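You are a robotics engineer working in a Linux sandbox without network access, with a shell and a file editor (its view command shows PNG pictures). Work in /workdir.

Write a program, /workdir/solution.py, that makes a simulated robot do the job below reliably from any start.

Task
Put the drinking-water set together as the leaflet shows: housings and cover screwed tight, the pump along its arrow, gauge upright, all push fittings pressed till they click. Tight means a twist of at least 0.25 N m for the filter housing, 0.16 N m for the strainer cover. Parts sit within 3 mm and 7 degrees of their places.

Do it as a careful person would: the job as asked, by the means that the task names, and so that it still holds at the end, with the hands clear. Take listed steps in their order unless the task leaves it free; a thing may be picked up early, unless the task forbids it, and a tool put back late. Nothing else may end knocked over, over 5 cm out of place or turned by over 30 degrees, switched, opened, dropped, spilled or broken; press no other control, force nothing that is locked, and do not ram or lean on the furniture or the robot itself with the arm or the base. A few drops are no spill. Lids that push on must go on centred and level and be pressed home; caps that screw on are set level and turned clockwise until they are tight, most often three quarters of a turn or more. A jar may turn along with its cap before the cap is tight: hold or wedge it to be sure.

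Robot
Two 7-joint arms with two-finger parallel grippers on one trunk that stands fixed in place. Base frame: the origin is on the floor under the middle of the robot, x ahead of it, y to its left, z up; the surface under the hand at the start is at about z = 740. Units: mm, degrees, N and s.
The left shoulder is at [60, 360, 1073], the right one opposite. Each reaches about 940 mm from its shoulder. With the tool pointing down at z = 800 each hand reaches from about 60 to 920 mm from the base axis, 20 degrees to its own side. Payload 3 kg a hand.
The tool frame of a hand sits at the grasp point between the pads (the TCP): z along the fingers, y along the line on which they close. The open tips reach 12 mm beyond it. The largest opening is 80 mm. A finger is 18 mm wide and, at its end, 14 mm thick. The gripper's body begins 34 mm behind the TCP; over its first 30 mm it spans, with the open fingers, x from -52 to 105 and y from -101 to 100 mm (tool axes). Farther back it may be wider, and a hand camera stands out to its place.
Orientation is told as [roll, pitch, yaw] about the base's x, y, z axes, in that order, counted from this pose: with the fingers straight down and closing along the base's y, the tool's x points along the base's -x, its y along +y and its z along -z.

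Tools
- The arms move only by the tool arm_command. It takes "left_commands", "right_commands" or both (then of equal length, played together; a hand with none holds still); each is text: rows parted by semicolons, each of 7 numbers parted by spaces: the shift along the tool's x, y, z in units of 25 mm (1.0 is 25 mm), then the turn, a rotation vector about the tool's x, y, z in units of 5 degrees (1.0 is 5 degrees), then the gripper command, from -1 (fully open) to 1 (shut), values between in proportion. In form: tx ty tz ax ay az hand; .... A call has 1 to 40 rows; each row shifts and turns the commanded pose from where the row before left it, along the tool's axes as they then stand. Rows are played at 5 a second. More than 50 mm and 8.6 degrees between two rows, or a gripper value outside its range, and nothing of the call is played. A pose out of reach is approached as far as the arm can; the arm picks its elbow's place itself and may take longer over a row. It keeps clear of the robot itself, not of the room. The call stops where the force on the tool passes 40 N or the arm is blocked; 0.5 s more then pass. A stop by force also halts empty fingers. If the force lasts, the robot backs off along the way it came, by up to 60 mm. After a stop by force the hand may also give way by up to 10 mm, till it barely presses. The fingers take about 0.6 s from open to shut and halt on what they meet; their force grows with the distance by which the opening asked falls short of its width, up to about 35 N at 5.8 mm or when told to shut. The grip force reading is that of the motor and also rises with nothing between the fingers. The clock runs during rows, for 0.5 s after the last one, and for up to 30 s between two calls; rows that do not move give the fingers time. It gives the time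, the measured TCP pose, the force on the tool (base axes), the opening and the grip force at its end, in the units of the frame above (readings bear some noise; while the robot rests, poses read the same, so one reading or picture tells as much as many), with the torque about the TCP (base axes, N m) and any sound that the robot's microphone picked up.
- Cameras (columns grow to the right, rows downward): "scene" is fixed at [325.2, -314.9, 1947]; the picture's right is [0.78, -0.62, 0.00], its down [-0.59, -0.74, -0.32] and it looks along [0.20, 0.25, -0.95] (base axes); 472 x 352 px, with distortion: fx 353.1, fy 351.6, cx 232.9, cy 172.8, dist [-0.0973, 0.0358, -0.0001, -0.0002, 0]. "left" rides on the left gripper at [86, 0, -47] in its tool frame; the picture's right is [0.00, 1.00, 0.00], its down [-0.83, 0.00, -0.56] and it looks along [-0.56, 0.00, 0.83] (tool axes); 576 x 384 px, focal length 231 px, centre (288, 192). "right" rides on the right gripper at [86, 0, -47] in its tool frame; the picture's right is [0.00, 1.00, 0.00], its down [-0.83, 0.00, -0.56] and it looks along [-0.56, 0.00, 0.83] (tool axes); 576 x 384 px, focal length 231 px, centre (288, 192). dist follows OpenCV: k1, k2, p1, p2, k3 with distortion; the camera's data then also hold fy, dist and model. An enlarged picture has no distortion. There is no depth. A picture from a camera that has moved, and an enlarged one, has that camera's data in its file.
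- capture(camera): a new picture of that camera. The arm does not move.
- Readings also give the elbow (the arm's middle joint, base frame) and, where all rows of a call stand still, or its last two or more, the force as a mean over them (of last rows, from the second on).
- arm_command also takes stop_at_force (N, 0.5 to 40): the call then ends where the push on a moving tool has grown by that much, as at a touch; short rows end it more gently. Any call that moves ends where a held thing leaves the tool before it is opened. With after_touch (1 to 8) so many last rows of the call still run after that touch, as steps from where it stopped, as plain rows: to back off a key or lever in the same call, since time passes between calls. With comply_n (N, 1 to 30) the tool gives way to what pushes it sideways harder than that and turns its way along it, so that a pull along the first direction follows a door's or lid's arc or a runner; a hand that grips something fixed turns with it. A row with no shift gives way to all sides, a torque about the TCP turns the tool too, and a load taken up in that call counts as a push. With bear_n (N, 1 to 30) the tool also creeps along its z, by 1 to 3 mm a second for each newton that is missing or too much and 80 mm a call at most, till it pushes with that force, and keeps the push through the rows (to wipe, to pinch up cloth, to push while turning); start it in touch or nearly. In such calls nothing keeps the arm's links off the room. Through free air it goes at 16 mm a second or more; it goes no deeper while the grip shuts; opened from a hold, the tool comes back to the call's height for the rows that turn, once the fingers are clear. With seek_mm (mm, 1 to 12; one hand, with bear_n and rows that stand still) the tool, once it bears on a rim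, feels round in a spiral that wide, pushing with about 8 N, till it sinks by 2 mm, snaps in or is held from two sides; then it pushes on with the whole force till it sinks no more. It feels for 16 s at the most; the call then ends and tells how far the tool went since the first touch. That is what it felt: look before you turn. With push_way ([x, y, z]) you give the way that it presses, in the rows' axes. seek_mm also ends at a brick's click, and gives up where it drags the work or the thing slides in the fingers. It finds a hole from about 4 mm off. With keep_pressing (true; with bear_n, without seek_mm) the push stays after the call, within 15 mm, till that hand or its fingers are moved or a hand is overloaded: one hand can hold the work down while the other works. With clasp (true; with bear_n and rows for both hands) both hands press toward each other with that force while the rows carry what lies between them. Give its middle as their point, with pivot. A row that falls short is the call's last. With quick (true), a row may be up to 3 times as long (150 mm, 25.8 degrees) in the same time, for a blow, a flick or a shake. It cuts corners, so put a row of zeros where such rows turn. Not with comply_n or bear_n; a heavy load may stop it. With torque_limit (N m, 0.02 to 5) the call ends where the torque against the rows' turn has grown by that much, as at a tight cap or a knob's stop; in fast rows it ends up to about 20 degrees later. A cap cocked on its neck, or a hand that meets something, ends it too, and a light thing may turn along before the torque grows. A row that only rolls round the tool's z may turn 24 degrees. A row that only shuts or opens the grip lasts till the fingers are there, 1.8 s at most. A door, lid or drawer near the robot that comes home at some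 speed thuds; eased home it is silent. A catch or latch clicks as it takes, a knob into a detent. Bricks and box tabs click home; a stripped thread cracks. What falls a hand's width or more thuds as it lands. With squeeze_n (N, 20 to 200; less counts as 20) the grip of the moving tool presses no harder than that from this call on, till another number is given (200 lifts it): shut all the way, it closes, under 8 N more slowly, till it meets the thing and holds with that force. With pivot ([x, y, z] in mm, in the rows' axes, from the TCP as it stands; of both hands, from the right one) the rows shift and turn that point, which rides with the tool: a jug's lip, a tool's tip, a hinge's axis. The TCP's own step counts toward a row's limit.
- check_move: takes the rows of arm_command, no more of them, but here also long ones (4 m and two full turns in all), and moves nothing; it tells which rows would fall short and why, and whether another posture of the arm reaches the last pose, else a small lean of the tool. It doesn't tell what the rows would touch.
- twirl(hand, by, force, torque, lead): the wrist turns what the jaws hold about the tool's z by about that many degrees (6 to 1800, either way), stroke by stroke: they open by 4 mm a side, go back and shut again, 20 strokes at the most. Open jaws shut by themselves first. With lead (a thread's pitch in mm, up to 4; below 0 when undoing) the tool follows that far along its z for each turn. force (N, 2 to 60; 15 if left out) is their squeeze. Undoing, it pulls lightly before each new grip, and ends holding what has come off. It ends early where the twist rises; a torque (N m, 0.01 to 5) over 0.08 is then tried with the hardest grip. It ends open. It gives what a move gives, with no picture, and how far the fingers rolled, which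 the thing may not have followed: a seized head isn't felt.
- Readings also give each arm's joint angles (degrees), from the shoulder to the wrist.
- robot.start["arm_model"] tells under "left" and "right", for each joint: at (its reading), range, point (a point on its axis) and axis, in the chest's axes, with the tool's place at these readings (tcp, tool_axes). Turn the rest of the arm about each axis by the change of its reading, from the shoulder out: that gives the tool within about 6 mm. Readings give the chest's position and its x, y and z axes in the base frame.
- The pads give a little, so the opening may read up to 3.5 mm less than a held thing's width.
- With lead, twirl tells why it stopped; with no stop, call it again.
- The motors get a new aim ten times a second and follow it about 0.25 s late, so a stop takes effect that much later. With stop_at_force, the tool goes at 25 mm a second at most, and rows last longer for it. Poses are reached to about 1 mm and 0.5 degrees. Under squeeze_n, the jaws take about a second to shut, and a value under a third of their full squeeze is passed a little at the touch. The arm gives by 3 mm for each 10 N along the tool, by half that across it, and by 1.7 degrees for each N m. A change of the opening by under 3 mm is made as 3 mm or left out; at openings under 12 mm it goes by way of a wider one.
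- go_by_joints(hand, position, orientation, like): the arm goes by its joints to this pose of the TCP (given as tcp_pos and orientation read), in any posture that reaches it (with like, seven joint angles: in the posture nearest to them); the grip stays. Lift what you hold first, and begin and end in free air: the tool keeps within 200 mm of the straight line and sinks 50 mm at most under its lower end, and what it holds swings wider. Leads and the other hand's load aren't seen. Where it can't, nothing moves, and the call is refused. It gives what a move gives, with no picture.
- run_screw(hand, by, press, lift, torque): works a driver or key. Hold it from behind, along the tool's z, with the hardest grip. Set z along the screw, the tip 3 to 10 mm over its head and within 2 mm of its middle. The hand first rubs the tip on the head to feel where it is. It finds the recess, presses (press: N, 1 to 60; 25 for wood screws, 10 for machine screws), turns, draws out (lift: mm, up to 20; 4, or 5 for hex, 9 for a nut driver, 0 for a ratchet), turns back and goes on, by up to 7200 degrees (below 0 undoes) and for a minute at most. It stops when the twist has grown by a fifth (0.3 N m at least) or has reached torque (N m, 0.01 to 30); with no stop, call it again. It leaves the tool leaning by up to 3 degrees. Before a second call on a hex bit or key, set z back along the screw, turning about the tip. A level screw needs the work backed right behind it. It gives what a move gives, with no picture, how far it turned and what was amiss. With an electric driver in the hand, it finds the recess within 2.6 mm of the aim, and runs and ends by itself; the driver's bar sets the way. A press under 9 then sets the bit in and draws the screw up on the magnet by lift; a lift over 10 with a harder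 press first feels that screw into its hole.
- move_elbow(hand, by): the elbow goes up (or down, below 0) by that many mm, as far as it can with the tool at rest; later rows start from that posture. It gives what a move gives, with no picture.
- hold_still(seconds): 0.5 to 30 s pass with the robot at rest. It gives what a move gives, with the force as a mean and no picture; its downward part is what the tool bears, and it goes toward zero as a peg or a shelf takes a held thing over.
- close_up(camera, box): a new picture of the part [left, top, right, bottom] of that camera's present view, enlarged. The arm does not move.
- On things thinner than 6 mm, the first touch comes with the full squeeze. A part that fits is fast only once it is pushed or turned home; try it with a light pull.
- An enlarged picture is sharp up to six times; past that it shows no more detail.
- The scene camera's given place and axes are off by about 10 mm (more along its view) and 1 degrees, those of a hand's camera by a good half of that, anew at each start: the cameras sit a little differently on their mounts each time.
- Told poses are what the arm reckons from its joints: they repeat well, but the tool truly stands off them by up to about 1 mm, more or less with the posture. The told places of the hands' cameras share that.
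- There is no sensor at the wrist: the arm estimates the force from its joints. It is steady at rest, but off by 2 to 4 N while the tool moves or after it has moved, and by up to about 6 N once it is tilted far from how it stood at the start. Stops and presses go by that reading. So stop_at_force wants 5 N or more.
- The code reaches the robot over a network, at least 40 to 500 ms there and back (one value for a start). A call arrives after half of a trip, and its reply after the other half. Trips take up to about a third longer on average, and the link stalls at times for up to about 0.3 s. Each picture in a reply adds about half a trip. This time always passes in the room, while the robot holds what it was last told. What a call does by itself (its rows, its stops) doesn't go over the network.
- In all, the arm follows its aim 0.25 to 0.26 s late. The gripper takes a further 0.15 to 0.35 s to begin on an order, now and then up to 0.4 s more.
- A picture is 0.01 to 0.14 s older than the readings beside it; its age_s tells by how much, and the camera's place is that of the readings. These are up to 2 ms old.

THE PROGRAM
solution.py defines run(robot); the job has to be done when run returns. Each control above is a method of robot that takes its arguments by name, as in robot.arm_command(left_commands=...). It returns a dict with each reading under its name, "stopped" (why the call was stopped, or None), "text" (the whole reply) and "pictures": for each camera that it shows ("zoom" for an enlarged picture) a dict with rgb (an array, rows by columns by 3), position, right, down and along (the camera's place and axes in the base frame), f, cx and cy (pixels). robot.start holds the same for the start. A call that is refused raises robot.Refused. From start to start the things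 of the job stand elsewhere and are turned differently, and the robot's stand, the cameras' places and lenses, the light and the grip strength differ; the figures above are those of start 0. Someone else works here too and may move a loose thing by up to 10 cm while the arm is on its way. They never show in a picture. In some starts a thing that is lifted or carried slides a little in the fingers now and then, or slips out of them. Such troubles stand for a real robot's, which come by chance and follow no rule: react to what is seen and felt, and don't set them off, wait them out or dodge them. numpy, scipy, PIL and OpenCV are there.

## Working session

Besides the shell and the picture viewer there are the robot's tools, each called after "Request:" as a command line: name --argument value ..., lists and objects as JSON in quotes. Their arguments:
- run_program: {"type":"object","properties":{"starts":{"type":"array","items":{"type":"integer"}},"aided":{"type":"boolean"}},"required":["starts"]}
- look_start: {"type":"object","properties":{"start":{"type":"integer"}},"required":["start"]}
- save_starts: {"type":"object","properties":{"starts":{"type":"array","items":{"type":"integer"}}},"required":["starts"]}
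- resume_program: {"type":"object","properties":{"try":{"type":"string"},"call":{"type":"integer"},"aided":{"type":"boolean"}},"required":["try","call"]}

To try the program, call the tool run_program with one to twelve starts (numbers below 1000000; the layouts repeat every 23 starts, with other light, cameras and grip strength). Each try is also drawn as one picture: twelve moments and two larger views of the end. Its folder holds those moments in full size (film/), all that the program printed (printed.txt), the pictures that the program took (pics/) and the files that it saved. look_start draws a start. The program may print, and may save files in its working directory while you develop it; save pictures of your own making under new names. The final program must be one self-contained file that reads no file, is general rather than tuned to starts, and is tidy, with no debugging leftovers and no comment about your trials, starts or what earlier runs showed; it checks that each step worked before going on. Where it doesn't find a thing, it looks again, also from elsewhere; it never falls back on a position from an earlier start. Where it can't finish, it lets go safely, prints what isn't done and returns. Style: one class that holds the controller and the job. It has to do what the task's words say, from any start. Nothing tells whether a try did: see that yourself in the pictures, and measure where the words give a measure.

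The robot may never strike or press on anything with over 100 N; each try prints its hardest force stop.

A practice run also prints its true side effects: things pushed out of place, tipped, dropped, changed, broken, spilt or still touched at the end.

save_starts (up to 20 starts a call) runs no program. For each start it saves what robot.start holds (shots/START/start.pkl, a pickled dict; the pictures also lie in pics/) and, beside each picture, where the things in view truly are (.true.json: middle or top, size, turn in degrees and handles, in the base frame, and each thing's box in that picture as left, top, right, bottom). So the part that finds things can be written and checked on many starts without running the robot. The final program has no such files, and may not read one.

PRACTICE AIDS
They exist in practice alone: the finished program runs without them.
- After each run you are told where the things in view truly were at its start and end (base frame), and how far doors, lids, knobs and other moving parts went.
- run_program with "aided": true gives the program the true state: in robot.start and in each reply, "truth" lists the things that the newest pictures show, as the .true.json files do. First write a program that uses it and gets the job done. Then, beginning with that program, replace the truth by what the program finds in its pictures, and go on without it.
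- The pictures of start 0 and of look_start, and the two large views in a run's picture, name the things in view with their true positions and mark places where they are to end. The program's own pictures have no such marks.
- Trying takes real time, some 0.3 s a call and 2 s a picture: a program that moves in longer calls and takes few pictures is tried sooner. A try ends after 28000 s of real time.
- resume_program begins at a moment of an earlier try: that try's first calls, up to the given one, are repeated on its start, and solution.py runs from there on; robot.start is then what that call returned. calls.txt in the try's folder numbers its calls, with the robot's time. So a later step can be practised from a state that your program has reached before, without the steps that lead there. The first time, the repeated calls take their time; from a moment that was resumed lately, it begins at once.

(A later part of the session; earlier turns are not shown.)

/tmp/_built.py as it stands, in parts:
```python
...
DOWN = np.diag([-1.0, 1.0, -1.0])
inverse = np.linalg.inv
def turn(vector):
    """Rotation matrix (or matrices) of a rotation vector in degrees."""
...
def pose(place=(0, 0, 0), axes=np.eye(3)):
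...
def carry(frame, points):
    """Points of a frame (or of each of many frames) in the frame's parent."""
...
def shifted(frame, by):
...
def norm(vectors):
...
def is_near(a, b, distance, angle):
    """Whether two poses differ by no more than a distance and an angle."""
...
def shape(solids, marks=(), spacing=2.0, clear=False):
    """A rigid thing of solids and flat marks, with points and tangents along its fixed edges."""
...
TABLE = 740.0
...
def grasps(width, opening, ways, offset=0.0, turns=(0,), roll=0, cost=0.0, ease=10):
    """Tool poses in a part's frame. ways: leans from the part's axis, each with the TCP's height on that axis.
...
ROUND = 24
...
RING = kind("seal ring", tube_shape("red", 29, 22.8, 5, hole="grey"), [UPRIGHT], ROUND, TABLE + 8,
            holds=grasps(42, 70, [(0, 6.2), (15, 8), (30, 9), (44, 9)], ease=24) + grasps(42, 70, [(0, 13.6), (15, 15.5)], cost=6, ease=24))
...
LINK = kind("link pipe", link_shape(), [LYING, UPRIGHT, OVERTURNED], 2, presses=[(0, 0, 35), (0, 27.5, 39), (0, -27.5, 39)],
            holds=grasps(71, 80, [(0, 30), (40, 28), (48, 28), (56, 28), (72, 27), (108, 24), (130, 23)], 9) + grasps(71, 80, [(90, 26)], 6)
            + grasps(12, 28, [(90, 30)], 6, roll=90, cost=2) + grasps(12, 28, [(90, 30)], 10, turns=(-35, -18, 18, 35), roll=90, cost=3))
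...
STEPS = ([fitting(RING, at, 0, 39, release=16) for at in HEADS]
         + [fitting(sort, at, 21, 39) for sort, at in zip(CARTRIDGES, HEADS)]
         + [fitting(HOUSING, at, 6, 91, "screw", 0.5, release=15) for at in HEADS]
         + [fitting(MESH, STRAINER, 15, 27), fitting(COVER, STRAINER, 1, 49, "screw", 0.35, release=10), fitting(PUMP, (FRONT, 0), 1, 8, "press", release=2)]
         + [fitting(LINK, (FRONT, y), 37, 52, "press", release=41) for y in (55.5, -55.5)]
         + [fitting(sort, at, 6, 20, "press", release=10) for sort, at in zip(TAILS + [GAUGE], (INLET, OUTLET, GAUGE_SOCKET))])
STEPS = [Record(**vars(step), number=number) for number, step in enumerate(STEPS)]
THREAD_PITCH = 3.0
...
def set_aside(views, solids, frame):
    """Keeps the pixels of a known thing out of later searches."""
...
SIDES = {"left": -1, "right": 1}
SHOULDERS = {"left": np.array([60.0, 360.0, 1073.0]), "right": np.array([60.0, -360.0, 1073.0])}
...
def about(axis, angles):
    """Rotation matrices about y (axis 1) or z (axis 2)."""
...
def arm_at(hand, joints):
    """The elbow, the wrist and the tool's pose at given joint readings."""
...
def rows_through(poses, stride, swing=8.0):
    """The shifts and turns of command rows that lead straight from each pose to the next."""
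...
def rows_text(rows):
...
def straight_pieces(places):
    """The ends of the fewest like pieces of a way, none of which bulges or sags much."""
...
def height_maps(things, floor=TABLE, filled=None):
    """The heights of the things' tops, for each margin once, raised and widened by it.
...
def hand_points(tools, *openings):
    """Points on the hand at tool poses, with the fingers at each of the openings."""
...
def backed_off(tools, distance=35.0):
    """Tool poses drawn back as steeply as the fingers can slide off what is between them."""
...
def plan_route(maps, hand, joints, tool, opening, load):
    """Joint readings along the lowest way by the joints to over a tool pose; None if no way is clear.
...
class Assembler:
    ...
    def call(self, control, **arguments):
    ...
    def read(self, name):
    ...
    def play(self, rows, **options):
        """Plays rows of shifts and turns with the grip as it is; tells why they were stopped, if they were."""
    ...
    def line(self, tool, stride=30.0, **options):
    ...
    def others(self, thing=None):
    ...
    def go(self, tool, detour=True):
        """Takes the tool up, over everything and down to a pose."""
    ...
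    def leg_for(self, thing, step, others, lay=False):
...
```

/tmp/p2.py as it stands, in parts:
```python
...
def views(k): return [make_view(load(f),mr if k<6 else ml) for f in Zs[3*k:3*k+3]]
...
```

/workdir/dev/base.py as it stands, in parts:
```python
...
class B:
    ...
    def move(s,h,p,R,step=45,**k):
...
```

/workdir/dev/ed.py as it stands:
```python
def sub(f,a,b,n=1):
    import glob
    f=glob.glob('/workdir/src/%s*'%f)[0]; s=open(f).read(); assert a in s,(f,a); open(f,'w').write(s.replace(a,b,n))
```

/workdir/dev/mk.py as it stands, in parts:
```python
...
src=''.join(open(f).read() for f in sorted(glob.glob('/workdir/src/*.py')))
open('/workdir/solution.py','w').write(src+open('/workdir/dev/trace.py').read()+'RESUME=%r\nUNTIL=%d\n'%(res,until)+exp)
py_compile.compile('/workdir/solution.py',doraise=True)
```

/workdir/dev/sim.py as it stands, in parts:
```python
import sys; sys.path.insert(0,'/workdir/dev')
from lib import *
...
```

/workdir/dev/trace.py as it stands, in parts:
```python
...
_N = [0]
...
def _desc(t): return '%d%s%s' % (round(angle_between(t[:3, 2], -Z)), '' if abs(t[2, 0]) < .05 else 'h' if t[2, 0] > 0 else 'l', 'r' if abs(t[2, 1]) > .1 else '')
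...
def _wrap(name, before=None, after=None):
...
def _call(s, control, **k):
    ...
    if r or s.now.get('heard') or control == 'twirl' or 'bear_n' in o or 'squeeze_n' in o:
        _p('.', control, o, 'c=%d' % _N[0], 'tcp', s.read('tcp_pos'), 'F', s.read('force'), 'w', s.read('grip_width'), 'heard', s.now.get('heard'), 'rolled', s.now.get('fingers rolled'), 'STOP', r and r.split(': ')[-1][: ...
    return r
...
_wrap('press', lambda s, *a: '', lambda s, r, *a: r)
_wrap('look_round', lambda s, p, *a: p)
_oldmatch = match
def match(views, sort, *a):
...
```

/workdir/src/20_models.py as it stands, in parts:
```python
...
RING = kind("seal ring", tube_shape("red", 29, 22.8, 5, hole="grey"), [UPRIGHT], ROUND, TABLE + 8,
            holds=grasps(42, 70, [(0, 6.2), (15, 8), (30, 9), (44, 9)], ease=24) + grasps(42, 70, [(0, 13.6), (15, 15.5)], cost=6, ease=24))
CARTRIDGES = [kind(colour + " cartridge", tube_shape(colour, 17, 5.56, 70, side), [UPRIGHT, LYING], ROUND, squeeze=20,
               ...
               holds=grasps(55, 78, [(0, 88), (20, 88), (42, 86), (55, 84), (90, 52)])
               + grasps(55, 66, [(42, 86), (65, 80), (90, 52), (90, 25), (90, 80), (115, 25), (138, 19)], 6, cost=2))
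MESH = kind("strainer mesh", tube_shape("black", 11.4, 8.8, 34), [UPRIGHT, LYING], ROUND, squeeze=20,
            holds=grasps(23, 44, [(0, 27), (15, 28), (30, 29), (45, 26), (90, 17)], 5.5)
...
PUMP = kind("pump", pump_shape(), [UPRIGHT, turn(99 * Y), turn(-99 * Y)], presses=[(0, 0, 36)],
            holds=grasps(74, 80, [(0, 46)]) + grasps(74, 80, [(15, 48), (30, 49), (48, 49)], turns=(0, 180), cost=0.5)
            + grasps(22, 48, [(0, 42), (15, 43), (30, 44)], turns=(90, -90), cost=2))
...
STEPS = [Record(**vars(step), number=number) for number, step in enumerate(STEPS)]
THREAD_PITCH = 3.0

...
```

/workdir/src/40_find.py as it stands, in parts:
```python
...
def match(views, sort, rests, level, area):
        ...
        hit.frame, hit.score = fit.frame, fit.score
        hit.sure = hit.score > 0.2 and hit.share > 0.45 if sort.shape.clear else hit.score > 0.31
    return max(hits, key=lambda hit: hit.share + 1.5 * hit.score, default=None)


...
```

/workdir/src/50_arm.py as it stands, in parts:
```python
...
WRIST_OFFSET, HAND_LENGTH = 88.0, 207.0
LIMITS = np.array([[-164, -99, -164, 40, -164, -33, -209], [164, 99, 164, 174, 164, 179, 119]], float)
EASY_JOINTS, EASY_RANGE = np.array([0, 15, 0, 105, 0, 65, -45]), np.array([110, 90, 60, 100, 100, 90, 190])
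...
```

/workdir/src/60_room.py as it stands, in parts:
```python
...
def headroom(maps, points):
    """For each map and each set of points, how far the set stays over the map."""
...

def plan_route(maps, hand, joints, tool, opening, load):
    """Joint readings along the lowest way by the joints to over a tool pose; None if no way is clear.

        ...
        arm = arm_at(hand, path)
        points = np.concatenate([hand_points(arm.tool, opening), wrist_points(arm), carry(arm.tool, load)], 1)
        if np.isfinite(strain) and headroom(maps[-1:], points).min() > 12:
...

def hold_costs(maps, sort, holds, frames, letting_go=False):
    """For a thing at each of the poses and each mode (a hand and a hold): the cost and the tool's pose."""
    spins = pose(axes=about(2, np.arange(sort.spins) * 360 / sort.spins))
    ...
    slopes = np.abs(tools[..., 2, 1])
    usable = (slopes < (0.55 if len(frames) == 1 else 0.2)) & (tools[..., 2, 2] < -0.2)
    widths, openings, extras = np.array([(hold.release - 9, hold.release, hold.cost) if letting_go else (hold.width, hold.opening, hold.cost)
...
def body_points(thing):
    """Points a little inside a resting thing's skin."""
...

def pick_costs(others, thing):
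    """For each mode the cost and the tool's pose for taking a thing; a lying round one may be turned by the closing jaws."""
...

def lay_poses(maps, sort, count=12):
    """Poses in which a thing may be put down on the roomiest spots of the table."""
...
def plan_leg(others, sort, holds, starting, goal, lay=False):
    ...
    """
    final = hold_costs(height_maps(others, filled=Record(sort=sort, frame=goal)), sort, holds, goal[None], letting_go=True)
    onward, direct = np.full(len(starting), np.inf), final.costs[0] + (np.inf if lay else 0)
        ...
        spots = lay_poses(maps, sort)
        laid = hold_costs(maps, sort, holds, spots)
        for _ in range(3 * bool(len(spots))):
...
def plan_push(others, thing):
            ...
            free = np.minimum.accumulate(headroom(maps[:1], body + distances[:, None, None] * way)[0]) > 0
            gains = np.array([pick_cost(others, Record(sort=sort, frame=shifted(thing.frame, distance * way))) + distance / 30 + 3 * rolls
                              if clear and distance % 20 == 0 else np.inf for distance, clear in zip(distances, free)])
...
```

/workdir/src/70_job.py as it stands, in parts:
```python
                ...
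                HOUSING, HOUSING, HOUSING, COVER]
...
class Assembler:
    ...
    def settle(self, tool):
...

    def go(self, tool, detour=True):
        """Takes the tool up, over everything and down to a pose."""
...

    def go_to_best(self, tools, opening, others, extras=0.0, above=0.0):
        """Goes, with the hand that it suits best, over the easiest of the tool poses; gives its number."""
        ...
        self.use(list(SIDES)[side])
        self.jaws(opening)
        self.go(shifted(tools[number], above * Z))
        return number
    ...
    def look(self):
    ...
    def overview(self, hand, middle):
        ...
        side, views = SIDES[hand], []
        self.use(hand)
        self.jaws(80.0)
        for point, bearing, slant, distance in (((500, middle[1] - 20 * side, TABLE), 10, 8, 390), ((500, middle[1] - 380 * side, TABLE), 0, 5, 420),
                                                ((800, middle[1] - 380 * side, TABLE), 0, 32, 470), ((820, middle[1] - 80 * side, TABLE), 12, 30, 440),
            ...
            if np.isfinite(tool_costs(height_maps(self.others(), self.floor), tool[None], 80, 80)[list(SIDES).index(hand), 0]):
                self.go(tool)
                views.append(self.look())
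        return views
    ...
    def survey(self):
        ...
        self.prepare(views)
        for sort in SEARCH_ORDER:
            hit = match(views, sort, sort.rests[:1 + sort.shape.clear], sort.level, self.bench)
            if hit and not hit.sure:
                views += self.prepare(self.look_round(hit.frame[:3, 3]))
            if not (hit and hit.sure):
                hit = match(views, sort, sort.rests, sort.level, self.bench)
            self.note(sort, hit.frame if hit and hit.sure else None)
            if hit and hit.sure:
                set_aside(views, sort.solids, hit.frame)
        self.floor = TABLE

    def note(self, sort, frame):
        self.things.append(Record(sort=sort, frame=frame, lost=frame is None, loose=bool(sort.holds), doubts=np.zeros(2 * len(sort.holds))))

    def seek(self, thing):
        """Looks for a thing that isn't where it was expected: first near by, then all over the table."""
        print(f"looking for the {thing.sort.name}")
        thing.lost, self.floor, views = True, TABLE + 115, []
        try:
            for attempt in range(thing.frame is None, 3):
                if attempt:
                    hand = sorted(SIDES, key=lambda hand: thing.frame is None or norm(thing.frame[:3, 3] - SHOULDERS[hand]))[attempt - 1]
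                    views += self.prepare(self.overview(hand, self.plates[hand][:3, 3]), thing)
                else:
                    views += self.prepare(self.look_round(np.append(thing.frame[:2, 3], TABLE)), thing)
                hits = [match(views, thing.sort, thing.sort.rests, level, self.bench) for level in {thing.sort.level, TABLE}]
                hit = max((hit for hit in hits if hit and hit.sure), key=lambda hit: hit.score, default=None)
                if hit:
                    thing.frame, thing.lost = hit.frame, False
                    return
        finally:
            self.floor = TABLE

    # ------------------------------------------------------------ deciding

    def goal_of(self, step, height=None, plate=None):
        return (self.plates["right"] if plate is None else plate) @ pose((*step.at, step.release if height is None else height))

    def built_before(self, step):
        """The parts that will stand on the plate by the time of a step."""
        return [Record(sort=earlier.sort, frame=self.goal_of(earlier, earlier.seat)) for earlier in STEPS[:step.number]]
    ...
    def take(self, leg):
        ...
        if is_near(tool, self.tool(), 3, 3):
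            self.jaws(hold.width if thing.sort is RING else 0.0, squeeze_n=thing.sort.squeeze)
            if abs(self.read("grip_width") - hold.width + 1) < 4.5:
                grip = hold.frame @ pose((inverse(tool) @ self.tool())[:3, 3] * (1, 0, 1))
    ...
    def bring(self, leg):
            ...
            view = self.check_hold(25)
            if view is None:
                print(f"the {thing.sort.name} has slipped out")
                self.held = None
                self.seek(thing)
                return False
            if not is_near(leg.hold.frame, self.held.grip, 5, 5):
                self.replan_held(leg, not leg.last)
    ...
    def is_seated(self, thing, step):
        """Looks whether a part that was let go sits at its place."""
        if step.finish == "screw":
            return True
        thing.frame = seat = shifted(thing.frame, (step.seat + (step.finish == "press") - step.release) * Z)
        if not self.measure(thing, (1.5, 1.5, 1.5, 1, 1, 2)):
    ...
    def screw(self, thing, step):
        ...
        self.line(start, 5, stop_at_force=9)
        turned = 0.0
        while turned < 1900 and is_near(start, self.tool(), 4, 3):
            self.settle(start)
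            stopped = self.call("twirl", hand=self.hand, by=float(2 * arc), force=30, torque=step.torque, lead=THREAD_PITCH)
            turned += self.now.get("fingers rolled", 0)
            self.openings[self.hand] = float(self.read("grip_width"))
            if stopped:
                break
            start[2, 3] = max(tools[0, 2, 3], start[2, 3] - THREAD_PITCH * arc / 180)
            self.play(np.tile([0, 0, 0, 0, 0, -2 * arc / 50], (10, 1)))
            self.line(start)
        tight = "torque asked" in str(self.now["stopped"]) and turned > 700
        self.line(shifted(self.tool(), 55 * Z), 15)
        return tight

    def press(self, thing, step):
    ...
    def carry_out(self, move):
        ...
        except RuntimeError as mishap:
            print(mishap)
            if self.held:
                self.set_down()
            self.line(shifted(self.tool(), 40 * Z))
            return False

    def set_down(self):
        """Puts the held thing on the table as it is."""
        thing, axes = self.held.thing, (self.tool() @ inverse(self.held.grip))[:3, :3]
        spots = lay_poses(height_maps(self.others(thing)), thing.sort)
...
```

Request:
resume_program --try "035_start12" --call 317

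```text
start 12: the program ran to its end; ended at 525 s after 9 calls; force stops 0; side effects: none; picture: runs/037_start12/film.png
truly, at the start (base frame, mm): seal ring middle [638.0, 411.0, 750.0], turned -99.0 degrees; white cartridge middle [595.0, 205.0, 775.0], turned -51.0 degrees; seal ring middle [727.0, 397.0, 750.0], turned -99.0 degrees; black cartridge middle [469.0, 139.0, 775.0], turned 102.0 degrees; seal ring middle [816.0, 383.0, 750.0], turned -99.0 degrees; orange cartridge middle [454.0, 13.0, 775.0], turned -32.0 degrees; strainer mesh middle [656.0, 301.0, 757.0], turned 11.0 degrees; filter housing middle [827.0, -300.0, 792.0], turned -85.0 degrees; filter housing middle [817.0, -200.0, 768.0], turned 43.0 degrees; filter housing middle [816.0, 48.0, 768.0], turned 98.0 degrees; strainer cover middle [509.0, -63.0, 760.0], turned 140.0 degrees; water pump middle [800.0, -468.0, 765.0], turned 175.0 degrees; link pipe middle [461.0, -162.0, 748.0], turned 19.0 degrees; blue hose tail middle [659.0, -440.0, 749.0], turned -172.0 degrees; link pipe middle [709.0, -351.0, 748.0], turned 166.0 degrees; green hose tail middle [703.0, -284.0, 749.0], turned -79.0 degrees
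truly, at the end (base frame, mm): seal ring middle [637.0, 415.0, 750.0], turned -91.0 degrees; white cartridge middle [740.0, 229.0, 775.0], turned -50.0 degrees; seal ring middle [712.0, 38.0, 766.0], turned -166.0 degrees; black cartridge middle [712.0, -50.0, 819.0], turned -24.0 degrees; seal ring middle [713.0, -139.0, 766.0], turned -131.0 degrees; orange cartridge middle [453.0, 12.0, 775.0], turned -42.0 degrees; strainer mesh middle [656.0, 301.0, 757.0], turned 11.0 degrees; filter housing middle [712.0, 38.0, 821.0], turned -63.0 degrees; filter housing middle [817.0, -200.0, 768.0], turned 43.0 degrees; filter housing middle [418.0, -289.0, 768.0], turned 120.0 degrees; strainer cover middle [509.0, -63.0, 760.0], turned 140.0 degrees; water pump middle [800.0, -468.0, 765.0], turned 175.0 degrees; link pipe middle [461.0, -162.0, 748.0], turned 19.0 degrees; blue hose tail middle [659.0, -440.0, 749.0], turned -172.0 degrees; link pipe middle [709.0, -351.0, 748.0], turned 166.0 degrees; green hose tail middle [703.0, -284.0, 749.0], turned -79.0 degrees
 1.58, 1.22]
right_ft_torque: [-0.35, 0.06, 0.02]
right_grip_width: 69.5
right_finger_force: 0.0
right_joint angles: [16.6, 56.8, 23.2, 66.0, -21.0, 61.6, -101.8]
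right_elbow: [344.1, -242.0, 1183.1]
chest position: [0.2, 0.1, 1072.9]
chest axes: [[1.0, 0.0, 0.0], [0.0, 1.0, 0.0], [0.0, 0.0, 1.0]]
fingers rolled: 86.0
strokes: 3
stopped: the twist at the wrist rose to the torque asked for
. twirl {'by': 200.0, 'force': 30, 'torque': 0.5, 'lead': 3.0} c=260 tcp [712.8  37.4 858.9] F [0.9 0.2 0.7] w 71.0 heard None rolled 1.0 STOP the twist at the wrist rose to the torque asked 
time: 507.5
left_tcp_pos: [380.3, 519.3, 1079.7]
left_orientation: [0.1, 0.2, 0.0]
left_force: [-0.4, 3.1, -0.5]
left_mean force: [-0.39, 3.1, -0.49]
left_ft_torque: [-0.4, 0.09, -0.04]
left_grip_width: 43.7
left_finger_force: 0.0
left_joint angles: [-25.3, -34.6, -1.0, 150.4, -0.8, 64.3, -25.7]
left_elbow: [-41.0, 314.0, 1380.0]
right_tcp_pos: [712.8, 37.4, 858.9]
right_orientation: [-0.1, -0.5, 179.7]
right_force: [0.9, 0.2, 0.7]
right_mean force: [0.58, 0.38, 0.81]
right_ft_torque: [-0.27, 0.01, 0.12]
right_grip_width: 71.0
right_finger_force: 0.0
right_joint angles: [13.6, 58.3, 28.5, 65.2, -26.8, 63.0, -137.1]
right_elbow: [349.1, -248.8, 1177.0]
chest position: [0.2, 0.1, 1072.9]
chest axes: [[1.0, 0.0, 0.0], [0.0, 1.0, 0.0], [0.0, 0.0, 1.0]]
fingers rolled: 1.0
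strokes: 2
stopped: the twist at the wrist rose to the torque asked for
. twirl {'by': 200.0, 'force': 30, 'torque': 0.5, 'lead': 3.0} c=263 tcp [713.4  37.4 858.2] F [ 0.7 -0.2  0.3] w 71.2 heard None rolled 7.0 STOP the twist at the wrist rose to the torque asked 
time: 522.7
left_tcp_pos: [380.3, 519.3, 1079.7]
left_orientation: [0.1, 0.2, 0.0]
left_force: [-0.4, 3.3, -1.1]
left_mean force: [-0.53, 3.39, -1.06]
left_ft_torque: [-0.47, 0.07, -0.07]
left_grip_width: 43.7
left_finger_force: 0.0
left_joint angles: [-25.3, -34.6, -1.0, 150.4, -0.8, 64.3, -25.7]
left_elbow: [-41.0, 314.0, 1380.0]
right_tcp_pos: [713.4, 37.4, 858.2]
right_orientation: [0.0, -0.7, 165.6]
right_force: [0.7, -0.2, 0.3]
right_mean force: [1.63, -0.25, 0.44]
right_ft_torque: [-0.06, 0.07, 0.06]
right_grip_width: 71.2
right_finger_force: 0.0
right_joint angles: [14.9, 58.0, 26.3, 64.8, -24.4, 62.9, -124.1]
right_elbow: [347.0, -244.7, 1177.9]
chest position: [0.2, 0.1, 1072.9]
chest axes: [[1.0, 0.0, 0.0], [0.0, 1.0, 0.0], [0.0, 0.0, 1.0]]
fingers rolled: 7.0
strokes: 2
stopped: the twist at the wrist rose to the torque asked for
cpu 1 calls 265
```

```bash
cd /workdir
cat > /tmp/e1.py <<'EOF'
def experiment(s):
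    s.hand='right'
    link=[t for t in s.things if t.sort is LINK and t.loose][0]
    leg=s.leg_for(link,STEPS[13],s.others(link))
    print(_desc(leg.tool),_desc(leg.target@leg.hold.frame))
    s.go(shifted(leg.tool,60*Z))
    s.held=Record(thing=link,grip=leg.hold.frame,width=70)
    tool=shifted(leg.target@leg.hold.frame,19*Z)
    load=carry(inverse(s.held.grip),LINK.shape.hull)
    path=plan_route(height_maps(s.others(link),s.floor),'right',s.read('joint angles'),tool,70,load)
    tools=arm_at('right',path).tool
    print(path[[0,-1]],tools[::4,:3,3],straight_pieces(tools[:,:3,3]),tool)
    s.line(shifted(s.tool(),(tools[0,2,3]-s.tool()[2,3])*Z))
    for end in (36,27,18,9,18,24,27,30,33,36):
        angles = Rotation.from_matrix(tools[end, :3, :3] @ DOWN).as_euler("xyz", degrees=True)
        try:
            s.call("go_by_joints", hand=s.hand, position=tools[end, :3, 3].tolist(), orientation=angles.tolist(), like=path[end].tolist())
            print('ok',end,s.read('joint angles'),path[end],s.now['time'])
        except s.robot.Refused as e: print('no',end,path[end])
    print(s.robot.check_move(right_commands=rows_text([[*r,0] for r in rows_through([s.tool(),tools[36],tool],50)]))['text'])
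    s.play(rows_through([s.tool(),tools[36],tool],30))
    print(s.tool(),s.read('joint angles'),s.now['stopped'])
EOF
python3 dev/mk.py 035_start12 649 --exp /tmp/e1.py
```

```text
(no output)
```

Request:
resume_program --try "035_start12" --call 31

```text
start 12: the program ran to its end; ended at 63 s after 14 calls; force stops 0; side effects: none; picture: runs/038_start12/film.png
truly, at the start (base frame, mm): seal ring middle [638.0, 411.0, 750.0], turned -99.0 degrees; white cartridge middle [595.0, 205.0, 775.0], turned -51.0 degrees; seal ring middle [727.0, 397.0, 750.0], turned -99.0 degrees; black cartridge middle [469.0, 139.0, 775.0], turned 102.0 degrees; seal ring middle [816.0, 383.0, 750.0], turned -99.0 degrees; orange cartridge middle [454.0, 13.0, 775.0], turned -32.0 degrees; strainer mesh middle [656.0, 301.0, 757.0], turned 11.0 degrees; filter housing middle [827.0, -300.0, 792.0], turned -85.0 degrees; filter housing middle [817.0, -200.0, 768.0], turned 43.0 degrees; filter housing middle [816.0, 48.0, 768.0], turned 98.0 degrees; strainer cover middle [509.0, -63.0, 760.0], turned 140.0 degrees; water pump middle [800.0, -468.0, 765.0], turned 175.0 degrees; link pipe middle [461.0, -162.0, 748.0], turned 19.0 degrees; blue hose tail middle [659.0, -440.0, 749.0], turned -172.0 degrees; link pipe middle [709.0, -351.0, 748.0], turned 166.0 degrees; green hose tail middle [703.0, -284.0, 749.0], turned -79.0 degrees
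truly, at the end (base frame, mm): seal ring middle [638.0, 411.0, 750.0], turned -99.0 degrees; white cartridge middle [595.0, 205.0, 775.0], turned -51.0 degrees; seal ring middle [727.0, 397.0, 750.0], turned -99.0 degrees; black cartridge middle [469.0, 139.0, 775.0], turned 102.0 degrees; seal ring middle [816.0, 383.0, 750.0], turned -99.0 degrees; orange cartridge middle [454.0, 13.0, 775.0], turned -32.0 degrees; strainer mesh middle [656.0, 301.0, 757.0], turned 11.0 degrees; filter housing middle [827.0, -300.0, 792.0], turned -85.0 degrees; filter housing middle [817.0, -200.0, 768.0], turned 43.0 degrees; filter housing middle [816.0, 48.0, 768.0], turned 98.0 degrees; strainer cover middle [509.0, -63.0, 760.0], turned 140.0 degrees; water pump middle [800.0, -468.0, 765.0], turned 175.0 degrees; blue hose tail middle [659.0, -440.0, 749.0], turned -172.0 degrees; link pipe middle [709.0, -351.0, 748.0], turned 166.0 degrees; green hose tail middle [703.0, -284.0, 749.0], turned -79.0 degrees; pressure gauge middle [444.0, -478.0, 760.0], turned -31.0 degrees
34h 56l
[[   6.4   34.2    4.2   90.1  -34.6   74.6  -51. ]
 [  74.3   24.6  -51.6  122.  -128.2   11.2 -201. ]] [[ 710.  -342.3  937.7]
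 [ 729.4 -330.5  945.4]
 [ 745.6 -307.7  956.5]
 [ 755.2 -275.6  967. ]
 [ 755.8 -237.7  974.1]
 [ 746.  -198.3  976.1]
 [ 725.8 -162.   972.3]
 [ 696.1 -132.6  963.6]
 [ 658.6 -113.1  951.4]
 [ 615.5 -105.5  937.7]] [36] [[  -0.6    0.     0.8  615.5]
 [   0.     1.    -0.  -105.5]
 [  -0.8   -0.    -0.6  851.5]
 [   0.     0.     0.     1. ]]
ok 36 [  74.4   24.7  -51.7  121.9 -129.    10.9 -200.3] [  74.3   24.6  -51.6  122.  -128.2   11.2 -201. ] 58.7
REFUSED go_by_joints it found no way there; nothing moved
no 27 [  57.4   27.   -37.7  114.  -104.8   27.  -163.5]
REFUSED go_by_joints it found no way there; nothing moved
no 18 [  40.4   29.4  -23.7  106.1  -81.4   42.9 -126. ]
REFUSED go_by_joints it found no way there; nothing moved
no 9 [ 23.4  31.8  -9.8  98.1 -58.   58.7 -88.5]
REFUSED go_by_joints it found no way there; nothing moved
no 18 [  40.4   29.4  -23.7  106.1  -81.4   42.9 -126. ]
REFUSED go_by_joints it found no way there; nothing moved
no 24 [  51.7   27.8  -33.   111.4  -97.    32.3 -151. ]
REFUSED go_by_joints it found no way there; nothing moved
no 27 [  57.4   27.   -37.7  114.  -104.8   27.  -163.5]
REFUSED go_by_joints it found no way there; nothing moved
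no 30 [  63.    26.2  -42.3  116.7 -112.6   21.7 -176. ]
ok 33 [  68.7   25.3  -46.9  119.5 -120.7   16.9 -188.1] [  68.7   25.4  -47.   119.3 -120.4   16.4 -188.5] 60.2
ok 36 [  74.4   24.4  -51.5  122.2 -128.    11.5 -201.6] [  74.3   24.6  -51.6  122.  -128.2   11.2 -201. ] 61.2
every row is in reach
[[  -0.6    0.     0.8  615.5]
 [   0.     1.     0.  -104.5]
 [  -0.8    0.    -0.6  851.6]
 [   0.     0.     0.     1. ]] [  66.5   34.8  -40.6  118.9 -139.3   16.9 -182.8] None
cpu 1 calls 662
```

```bash
cd /workdir
cat > /tmp/p.py <<'EOF'
import sys; sys.path.insert(0,'/workdir/dev')
from ed import sub
sub('20','holds=grasps(42, 70, [(0, 6.2), (15, 8), (30, 9), (44, 9)], ease=24) + grasps(42, 70, [(0, 13.6), (15, 15.5)], cost=6, ease=24))',
 'holds=grasps(36, 70, [(0, 6.2), (15, 8), (30, 9), (44, 9)], ease=30) + grasps(34, 70, [(0, 13.6), (15, 15.5)], cost=6, ease=32))')
sub('20','holds=grasps(74, 80, [(0, 46)]) + grasps(74, 80, [(15, 48), (30, 49), (48, 49)], turns=(0, 180), cost=0.5)',
 'holds=grasps(74, 80, [(0, 49.5)]) + grasps(74, 80, [(15, 51), (30, 52), (48, 52)], turns=(0, 180), cost=0.5)')
sub('60','def plan_route(maps, hand, joints, tool, opening, load):','def plan_route(maps, hand, joints, tool, openings, load):')
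sub('60','hand_points(arm.tool, opening), wrist','hand_points(arm.tool, *openings), wrist')
s=open('/workdir/src/70_job.py').read()
a=s.index('    def go(self'); b=s.index('    def go_to_best')
s=s[:a]+'''    def move(self, poses):
        if self.play(rows_through([self.tool(), *poses], 30)):
            raise RuntimeError(f"the arm was stopped: {self.now['stopped']}")

    def go(self, tool, opening=None, detour=True):
        """Takes the tool up, over everything and down to a pose; up there the jaws go to the opening."""
        load = carry(inverse(self.held.grip), self.held.thing.sort.shape.hull) if self.held else np.zeros((0, 3))
        maps = height_maps(self.others(self.held and self.held.thing), self.floor)
        openings = [self.read("grip_width")] + [opening] * (opening is not None)
        path = plan_route(maps, self.hand, self.read("joint angles"), tool, openings, load)
        if path is None or not self.follow(path, opening):
            if not detour:
                raise RuntimeError("there is no way for the arm")
            self.go(pose((480, -250 * SIDES[self.hand], 1080), DOWN), opening, False)
            return self.go(tool, opening, False)
        if not is_near(tool, self.tool(), 2, 1):
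            self.move([tool])

    def follow(self, path, opening):
        """Goes up to the start of a way and along it, in pieces that are nearly straight; tells whether it got there."""
        tools, start = arm_at(self.hand, path).tool, 0
        rise = tools[0, 2, 3] - self.tool()[2, 3]
        if rise > 4:
            self.move([shifted(self.tool(), rise * Z)])
        if opening is not None:
            self.jaws(opening)
        for end in straight_pieces(tools[:, :3, 3]):
            angles = Rotation.from_matrix(tools[end, :3, :3] @ DOWN).as_euler("xyz", degrees=True)
            try:
                if self.call("go_by_joints", hand=self.hand, position=tools[end, :3, 3].tolist(), orientation=angles.tolist(), like=path[end].tolist()):
                    raise RuntimeError(f"the arm was stopped: {self.now['stopped']}")
            except self.robot.Refused:
                self.play(rows_through([self.tool(), *tools[end:start:-3][::-1]], 30))
            if not is_near(tools[end], self.tool(), 12, 6):
                return False
            start = end
        return True

'''+s[b:]
open('/workdir/src/70_job.py','w').write(s)
sub('70','''        self.jaws(opening)
        self.go(shifted(tools[number], above * Z))''','''        self.go(shifted(tools[number], above * Z), None if self.held else opening)''')
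sub('70','''        self.use(hand)
        self.jaws(80.0)
''','''        self.use(hand)
''')
sub('70','''                self.go(tool)
                views.append(self.look())''','''                self.go(tool, 80.0)
                views.append(self.look())''')
sub('70','''        self.jaws(opening)
        self.go(shifted(backed_off(move.tool), 35 * Z))''','''        self.go(shifted(backed_off(move.tool), 35 * Z), opening)''')
sub('70','''            if view is None:
                print(f"the {thing.sort.name} has slipped out")
                self.held = None
                self.seek(thing)
                return False
''','''            if view is None:
                raise RuntimeError(f"the {thing.sort.name} has slipped out")
''')
sub('70','''            print(mishap)
            if self.held:
                self.set_down()
            self.line(shifted(self.tool(), 40 * Z))
            return False
''','''            print(mishap)
        self.play(np.zeros((3, 6)))
        if self.held and self.check_hold(25):
            move.thing.doubts[move.mode] += 4
            self.set_down()
        self.held = None
        self.seek(move.thing)
        return False
''')
sub('70','''        turned = 0.0
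        while turned < 1900 and is_near(start, self.tool(), 4, 3):
            self.settle(start)
            stopped = self.call("twirl", hand=self.hand, by=float(2 * arc), force=30, torque=step.torque, lead=THREAD_PITCH)
            turned += self.now.get("fingers rolled", 0)
            self.openings[self.hand] = float(self.read("grip_width"))
            if stopped:
                break
            start[2, 3] = max(tools[0, 2, 3], start[2, 3] - THREAD_PITCH * arc / 180)
            self.play(np.tile([0, 0, 0, 0, 0, -2 * arc / 50], (10, 1)))
            self.line(start)
        tight = "torque asked" in str(self.now["stopped"]) and turned > 700
        self.line(shifted(self.tool(), 55 * Z), 15)
        return tight
''','''        turned, tight = 0.0, False
        for _ in range(int(1900 / arc / 2) + 3):
            if tight or not is_near(start, self.tool(), 4, 3):
                break
            self.settle(start)
            stopped = self.call("twirl", hand=self.hand, by=float(2 * arc), force=30, torque=step.torque, lead=THREAD_PITCH)
            rolled, self.openings[self.hand] = self.now.get("fingers rolled", 0), float(self.read("grip_width"))
            turned, tight = turned + rolled, "torque asked" in str(stopped)
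            if self.read("grip_width") < hold.width + 8:
                self.jaws(opening)
            if not tight:
                start[2, 3] = max(tools[0, 2, 3], start[2, 3] - THREAD_PITCH * rolled / 360)
                self.play(np.tile([0, 0, 0, 0, 0, -rolled / 50], (10, 1)))
                self.line(start)
        self.line(shifted(self.tool(), 55 * Z), 15)
        return tight and turned > 700
''')
sub('40','hit.sure = hit.score > 0.2 and hit.share > 0.45 if sort.shape.clear else hit.score > 0.31','hit.sure = hit.score > 0.2 and hit.share > 0.45 if sort.shape.clear else hit.score > 0.31 and hit.share > 0.25')
EOF
python3 /tmp/p.py; grep -h "match" runs/035*/printed.txt | awk '{n=NF; s=""; for(i=2;i<=NF;i++){ if($i ~ /^[0-9]\.[0-9][0-9]$/){print s,$i,$(i+1),$(i+2); break}; s=s" "$i}}' | sort | awk '{k=$1" "$2; if($2 ~ /^0/) k=$1; a[k]=a[k]" "$(NF-2)"/"$(NF-1)} END{for(k in a) print k":"a[k]}'
```

```text
gauge: 0.36/0.56 0.38/0.45 0.41/0.41 0.42/0.48 0.46/0.48
seal ring: 0.14/0.65 0.16/0.64 0.50/0.65 0.53/0.64 0.55/0.57 0.55/0.62 0.66/0.49 0.66/0.57 0.66/0.64 0.67/0.55 0.67/0.64 0.67/0.66 0.68/0.55 0.68/0.56 0.70/0.55 0.70/0.62 0.72/0.58 0.72/0.69
green hose: 0.31/0.48 0.49/0.39 0.61/0.43 0.62/0.46
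orange cartridge: 0.39/0.74 0.41/0.75 0.41/0.81 0.45/0.63
board: 0.92/0.69 0.92/0.76 0.92/0.78 0.94/0.78
pump: 0.45/0.46 0.47/0.51 0.49/0.53 0.54/0.53
link pipe: 0.31/0.43 0.42/0.39 0.42/0.47 0.46/0.48 0.46/0.53 0.49/0.43 0.51/0.58 0.53/0.46 0.53/0.57 0.64/0.51 0.64/0.57 0.65/0.54 0.66/0.63 0.67/0.57 0.67/0.61
strainer mesh: 0.73/0.55 0.76/0.57 0.80/0.57 0.89/0.51
black cartridge: 0.71/0.71 0.83/0.76 0.86/0.65 0.86/0.73
white cartridge: 0.33/0.77 0.50/0.67 0.58/0.70 0.60/0.42 0.67/0.62
strainer cover: 0.83/0.29 0.87/0.33 0.87/0.36 0.93/0.35
filter housing: 0.57/0.32 0.60/0.31 0.64/0.32 0.77/0.33 0.78/0.32 0.80/0.33 0.82/0.33 0.85/0.36 0.86/0.32 0.86/0.35 0.87/0.35 0.90/0.32
blue hose: 0.42/0.48 0.47/0.47 0.53/0.46 0.53/0.51 0.71/0.53
rack: 0.35/0.50 0.36/0.63 0.39/0.58 0.44/0.56
```

```bash
cd /workdir && cat > /tmp/p.py <<'EOF'
import sys; sys.path.insert(0,'/workdir/dev')
from ed import sub
sub('70','def move(self, poses)','def travel(self, poses)')
sub('70','self.move([','self.travel([',5)
s=open('/workdir/src/60_room.py').read()
a=s.index('def pick_costs'); b=s.index('def lay_poses')
s=s[:a]+'''def pick_costs(others, thing, thorough=True):
    """For each mode the cost and the tool's pose for taking a thing; a lying round one may be turned by the closing jaws."""
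    sort, maps = thing.sort, height_maps(others)
    best = hold_costs(maps, sort, sort.holds, thing.frame[None], 0.55)
    if thorough and best.costs.min() > 3.5 and sort.spins == ROUND and abs(thing.frame[2, 2]) < 0.3:
        own, openings = height_maps([thing], floor=0)[:1], [hold.opening for hold in sort.holds] * len(SIDES)
        for skew, share in [(0, 0)] + [(skew, share) for skew in (-22, -16, -9, 9, 16, 22) for share in (0.15, 0.5, 0.85)]:
            pivot = pose(carry(thing.frame, 2 * share * sort.shape.middle))
            turned = Record(sort=sort, frame=pivot @ pose(axes=turn(skew * Z)) @ inverse(pivot) @ thing.frame)
            if headroom(maps[:1], body_points(turned))[0] > 0:
                more = hold_costs(maps, sort, sort.holds, turned.frame @ pose(axes=about(2, [0, 5, 10])), 0.55)
                for costs, tools in zip(more.costs + (2 + abs(skew) / 10 if skew else 0), more.tools):
                    better = (costs < best.costs[0]) & (headroom(own, hand_points(tools, openings))[0] > 0)
                    best.costs[0, better], best.tools[0, better] = costs[better], tools[better]
    return Record(costs=best.costs[0], tools=best.tools[0])


def pick_cost(others, thing, thorough=True):
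    return pick_costs(others, thing, thorough).costs.min()


'''+s[b:]
open('/workdir/src/60_room.py','w').write(s)
sub('60','''def hold_costs(maps, sort, holds, frames, letting_go=False):
    """For a thing at each of the poses and each mode (a hand and a hold): the cost and the tool's pose."""''','''def hold_costs(maps, sort, holds, frames, steepest, letting_go=False):
    """For a thing at each of the poses and each mode (a hand and a hold): the cost and the tool's pose.

    steepest: how far the line on which the jaws close may slope.
    """''')
sub('60','(slopes < (0.55 if len(frames) == 1 else 0.2))','(slopes < steepest)')
sub('60','goal[None], letting_go=True','goal[None], 0.55, letting_go=True')
sub('60','hold_costs(maps, sort, holds, spots)','hold_costs(maps, sort, holds, spots, 0.2)')
sub('60','shifted(thing.frame, distance * way))) + distance','shifted(thing.frame, distance * way)), False) + distance')
sub('20','(90, 80), (115, 25), (138, 19)], 6, cost=2))','(90, 80), (115, 25), (138, 19)], 6, cost=2)\n               + grasps(55, 72, [(48, 93), (132, 12)], 7, cost=3))')
sub('50','[[-164, -99, -164, 40,','[[-164, -99, -164, 33,')
EOF
python3 /tmp/p.py; sed -i 's/K={k.name:k for k in \[BASE.*/K={k.name:k for k in [BASE,LEAFLET]+SEARCH_ORDER}/' dev/sim.py; (python3 dev/sim.py 1 3 6 & python3 dev/sim.py 18 22 7; wait)
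```

```text
18 16s  || stco:L0>0(7) fiho:L43lr>48h(10). fiho:L29lr>65h(10). blta:R0>0(7)
1 18s  fiho:R10r>0(14) || seri:L44h>44h(5). seri:L30h>30h(5). fiho:L0>0(8) lipi:R18h>18h(8) blta:R0>0(7)
22 28s  lipi:R0>0(14) stco:R25h>25h(10) || blca:L0>0(6) seri:L30h>30h(5). FAIL seri[747. 255.] fiho:R35h>55l(5). fiho:L25h>25h(11) lipi:R34l>56h(6). blta:R0>0(8)
3 50s  blta:R0>0(9) || orca:L15h>15h(5) fiho:L0>0(8) seri:L44h>44h(6). FAIL fiho[ 933. -452.] stco:L0>0(7) lipi:R50h>40l(5). lipi:R0>0(8)
7 29s  PUSH seri L12r o80 [-20.  -0.](13) || seri:L30h>30h(5). fiho:R35l>55h(5). fiho:R29hr>25h(13) lipi:R34h>56l(6). blta:L34h>56l(6). gaga:R0>0(16)
6 9s  skew16 fiho:L42l>48h(17) || seri:L44h>44h(5). fiho:L35l>55h(5). lipi:R50h>40l(5). blta:R0>0(7)
```

```bash
cd /workdir && cat > /tmp/p.py <<'EOF'
import sys; sys.path.insert(0,'/workdir/dev')
from ed import sub
sub('20','holds=grasps(36, 70, [(0, 6.2), (15, 8), (30, 9), (44, 9)], ease=30) + grasps(34, 70, [(0, 13.6), (15, 15.5)], cost=6, ease=32))',
 'holds=grasps(42, 70, [(0, 6.2), (15, 8), (30, 9), (44, 9)], ease=24) + grasps(42, 70, [(0, 13.6), (15, 15.5)], cost=6, ease=24))')
sub('20','THREAD_PITCH = 3.0','THREAD_PITCH, RING_SQUASHED = 3.0, 35.5')
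sub('70','''            self.jaws(hold.width if thing.sort is RING else 0.0, squeeze_n=thing.sort.squeeze)
            if abs(self.read("grip_width") - hold.width + 1) < 4.5:''','''            self.jaws(RING_SQUASHED if thing.sort is RING else 0.0, squeeze_n=thing.sort.squeeze)
            if thing.sort is RING or abs(self.read("grip_width") - hold.width + 1) < 4.5:''')
s=open('/workdir/src/70_job.py').read()
a=s.index('        for sort in SEARCH_ORDER:'); b=s.index('    # ------------------------------------------------------------ deciding')
s=s[:a]+'''        for sort in SEARCH_ORDER:
            hit = match(views, sort, sort.rests[:1 + sort.shape.clear], sort.level, self.bench)
            if hit and not hit.sure:
                views += self.prepare(self.look_round(hit.frame[:3, 3]))
            if not (hit and hit.sure):
                hit = match(views, sort, sort.rests, sort.level, self.bench)
            self.note(sort, hit.frame if hit and hit.sure else None)
            if hit and hit.sure:
                set_aside(views, sort.solids, hit.frame)
        self.floor = TABLE

    def note(self, sort, frame):
        self.things.append(Record(sort=sort, frame=frame, lost=frame is None, loose=bool(sort.holds), doubts=np.zeros(2 * len(sort.holds))))

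    def best_match(self, views, sort):
        hits = filter(None, (match(views, sort, sort.rests, level, self.bench) for level in {sort.level, TABLE}))
        return max(hits, key=lambda hit: hit.share + 1.5 * hit.score, default=None)

    def seek(self, thing):
        """Looks for a thing that isn't where it was expected: first near by, then all over the table."""
        print(f"looking for the {thing.sort.name}")
        thing.lost, self.floor, views, seen = True, TABLE + 115, [], []
        try:
            for attempt in range(thing.frame is None, 3):
                if attempt:
                    hand = sorted(SIDES, key=lambda hand: thing.frame is None or norm(thing.frame[:3, 3] - SHOULDERS[hand]))[attempt - 1]
                    views += self.prepare(self.overview(hand, self.plates[hand][:3, 3]), thing)
                else:
                    seen.append(np.append(thing.frame[:2, 3], TABLE))
                    views += self.prepare(self.look_round(seen[-1]), thing)
                hit = self.best_match(views, thing.sort)
                if hit and all(norm(hit.frame[:3, 3] - point) > 100 for point in seen):
                    seen.append(hit.frame[:3, 3])
                    views += self.prepare(self.look_round(seen[-1]), thing)
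                    hit = self.best_match(views, thing.sort)
                if hit and hit.sure:
                    thing.frame, thing.lost = hit.frame, False
                    return
        finally:
            self.floor = TABLE

'''+s[b:]
open('/workdir/src/70_job.py','w').write(s)
sub('70','''        if step.finish == "screw":
            return True
        thing.frame = seat = shifted(thing.frame, (step.seat + (step.finish == "press") - step.release) * Z)''','''        thing.frame = seat = shifted(thing.frame, ((step.release if step.finish else step.seat) - step.release - (step.finish == "press")) * Z)''')
s=open('/workdir/dev/trace.py').read()
s=s.replace("""'c=%d' % _N[0], 'tcp'""","""'c=%d t=%.1f' % (_N[0], s.now['time']), 'tcp'""")
s=s.replace("""_wrap('look_round',""","""_wrap('set_down', lambda s: '')\n_wrap('look_round',""")
open('/workdir/dev/trace.py','w').write(s)
EOF
python3 /tmp/p.py; python3 dev/mk.py
```

```text
(no output)
```

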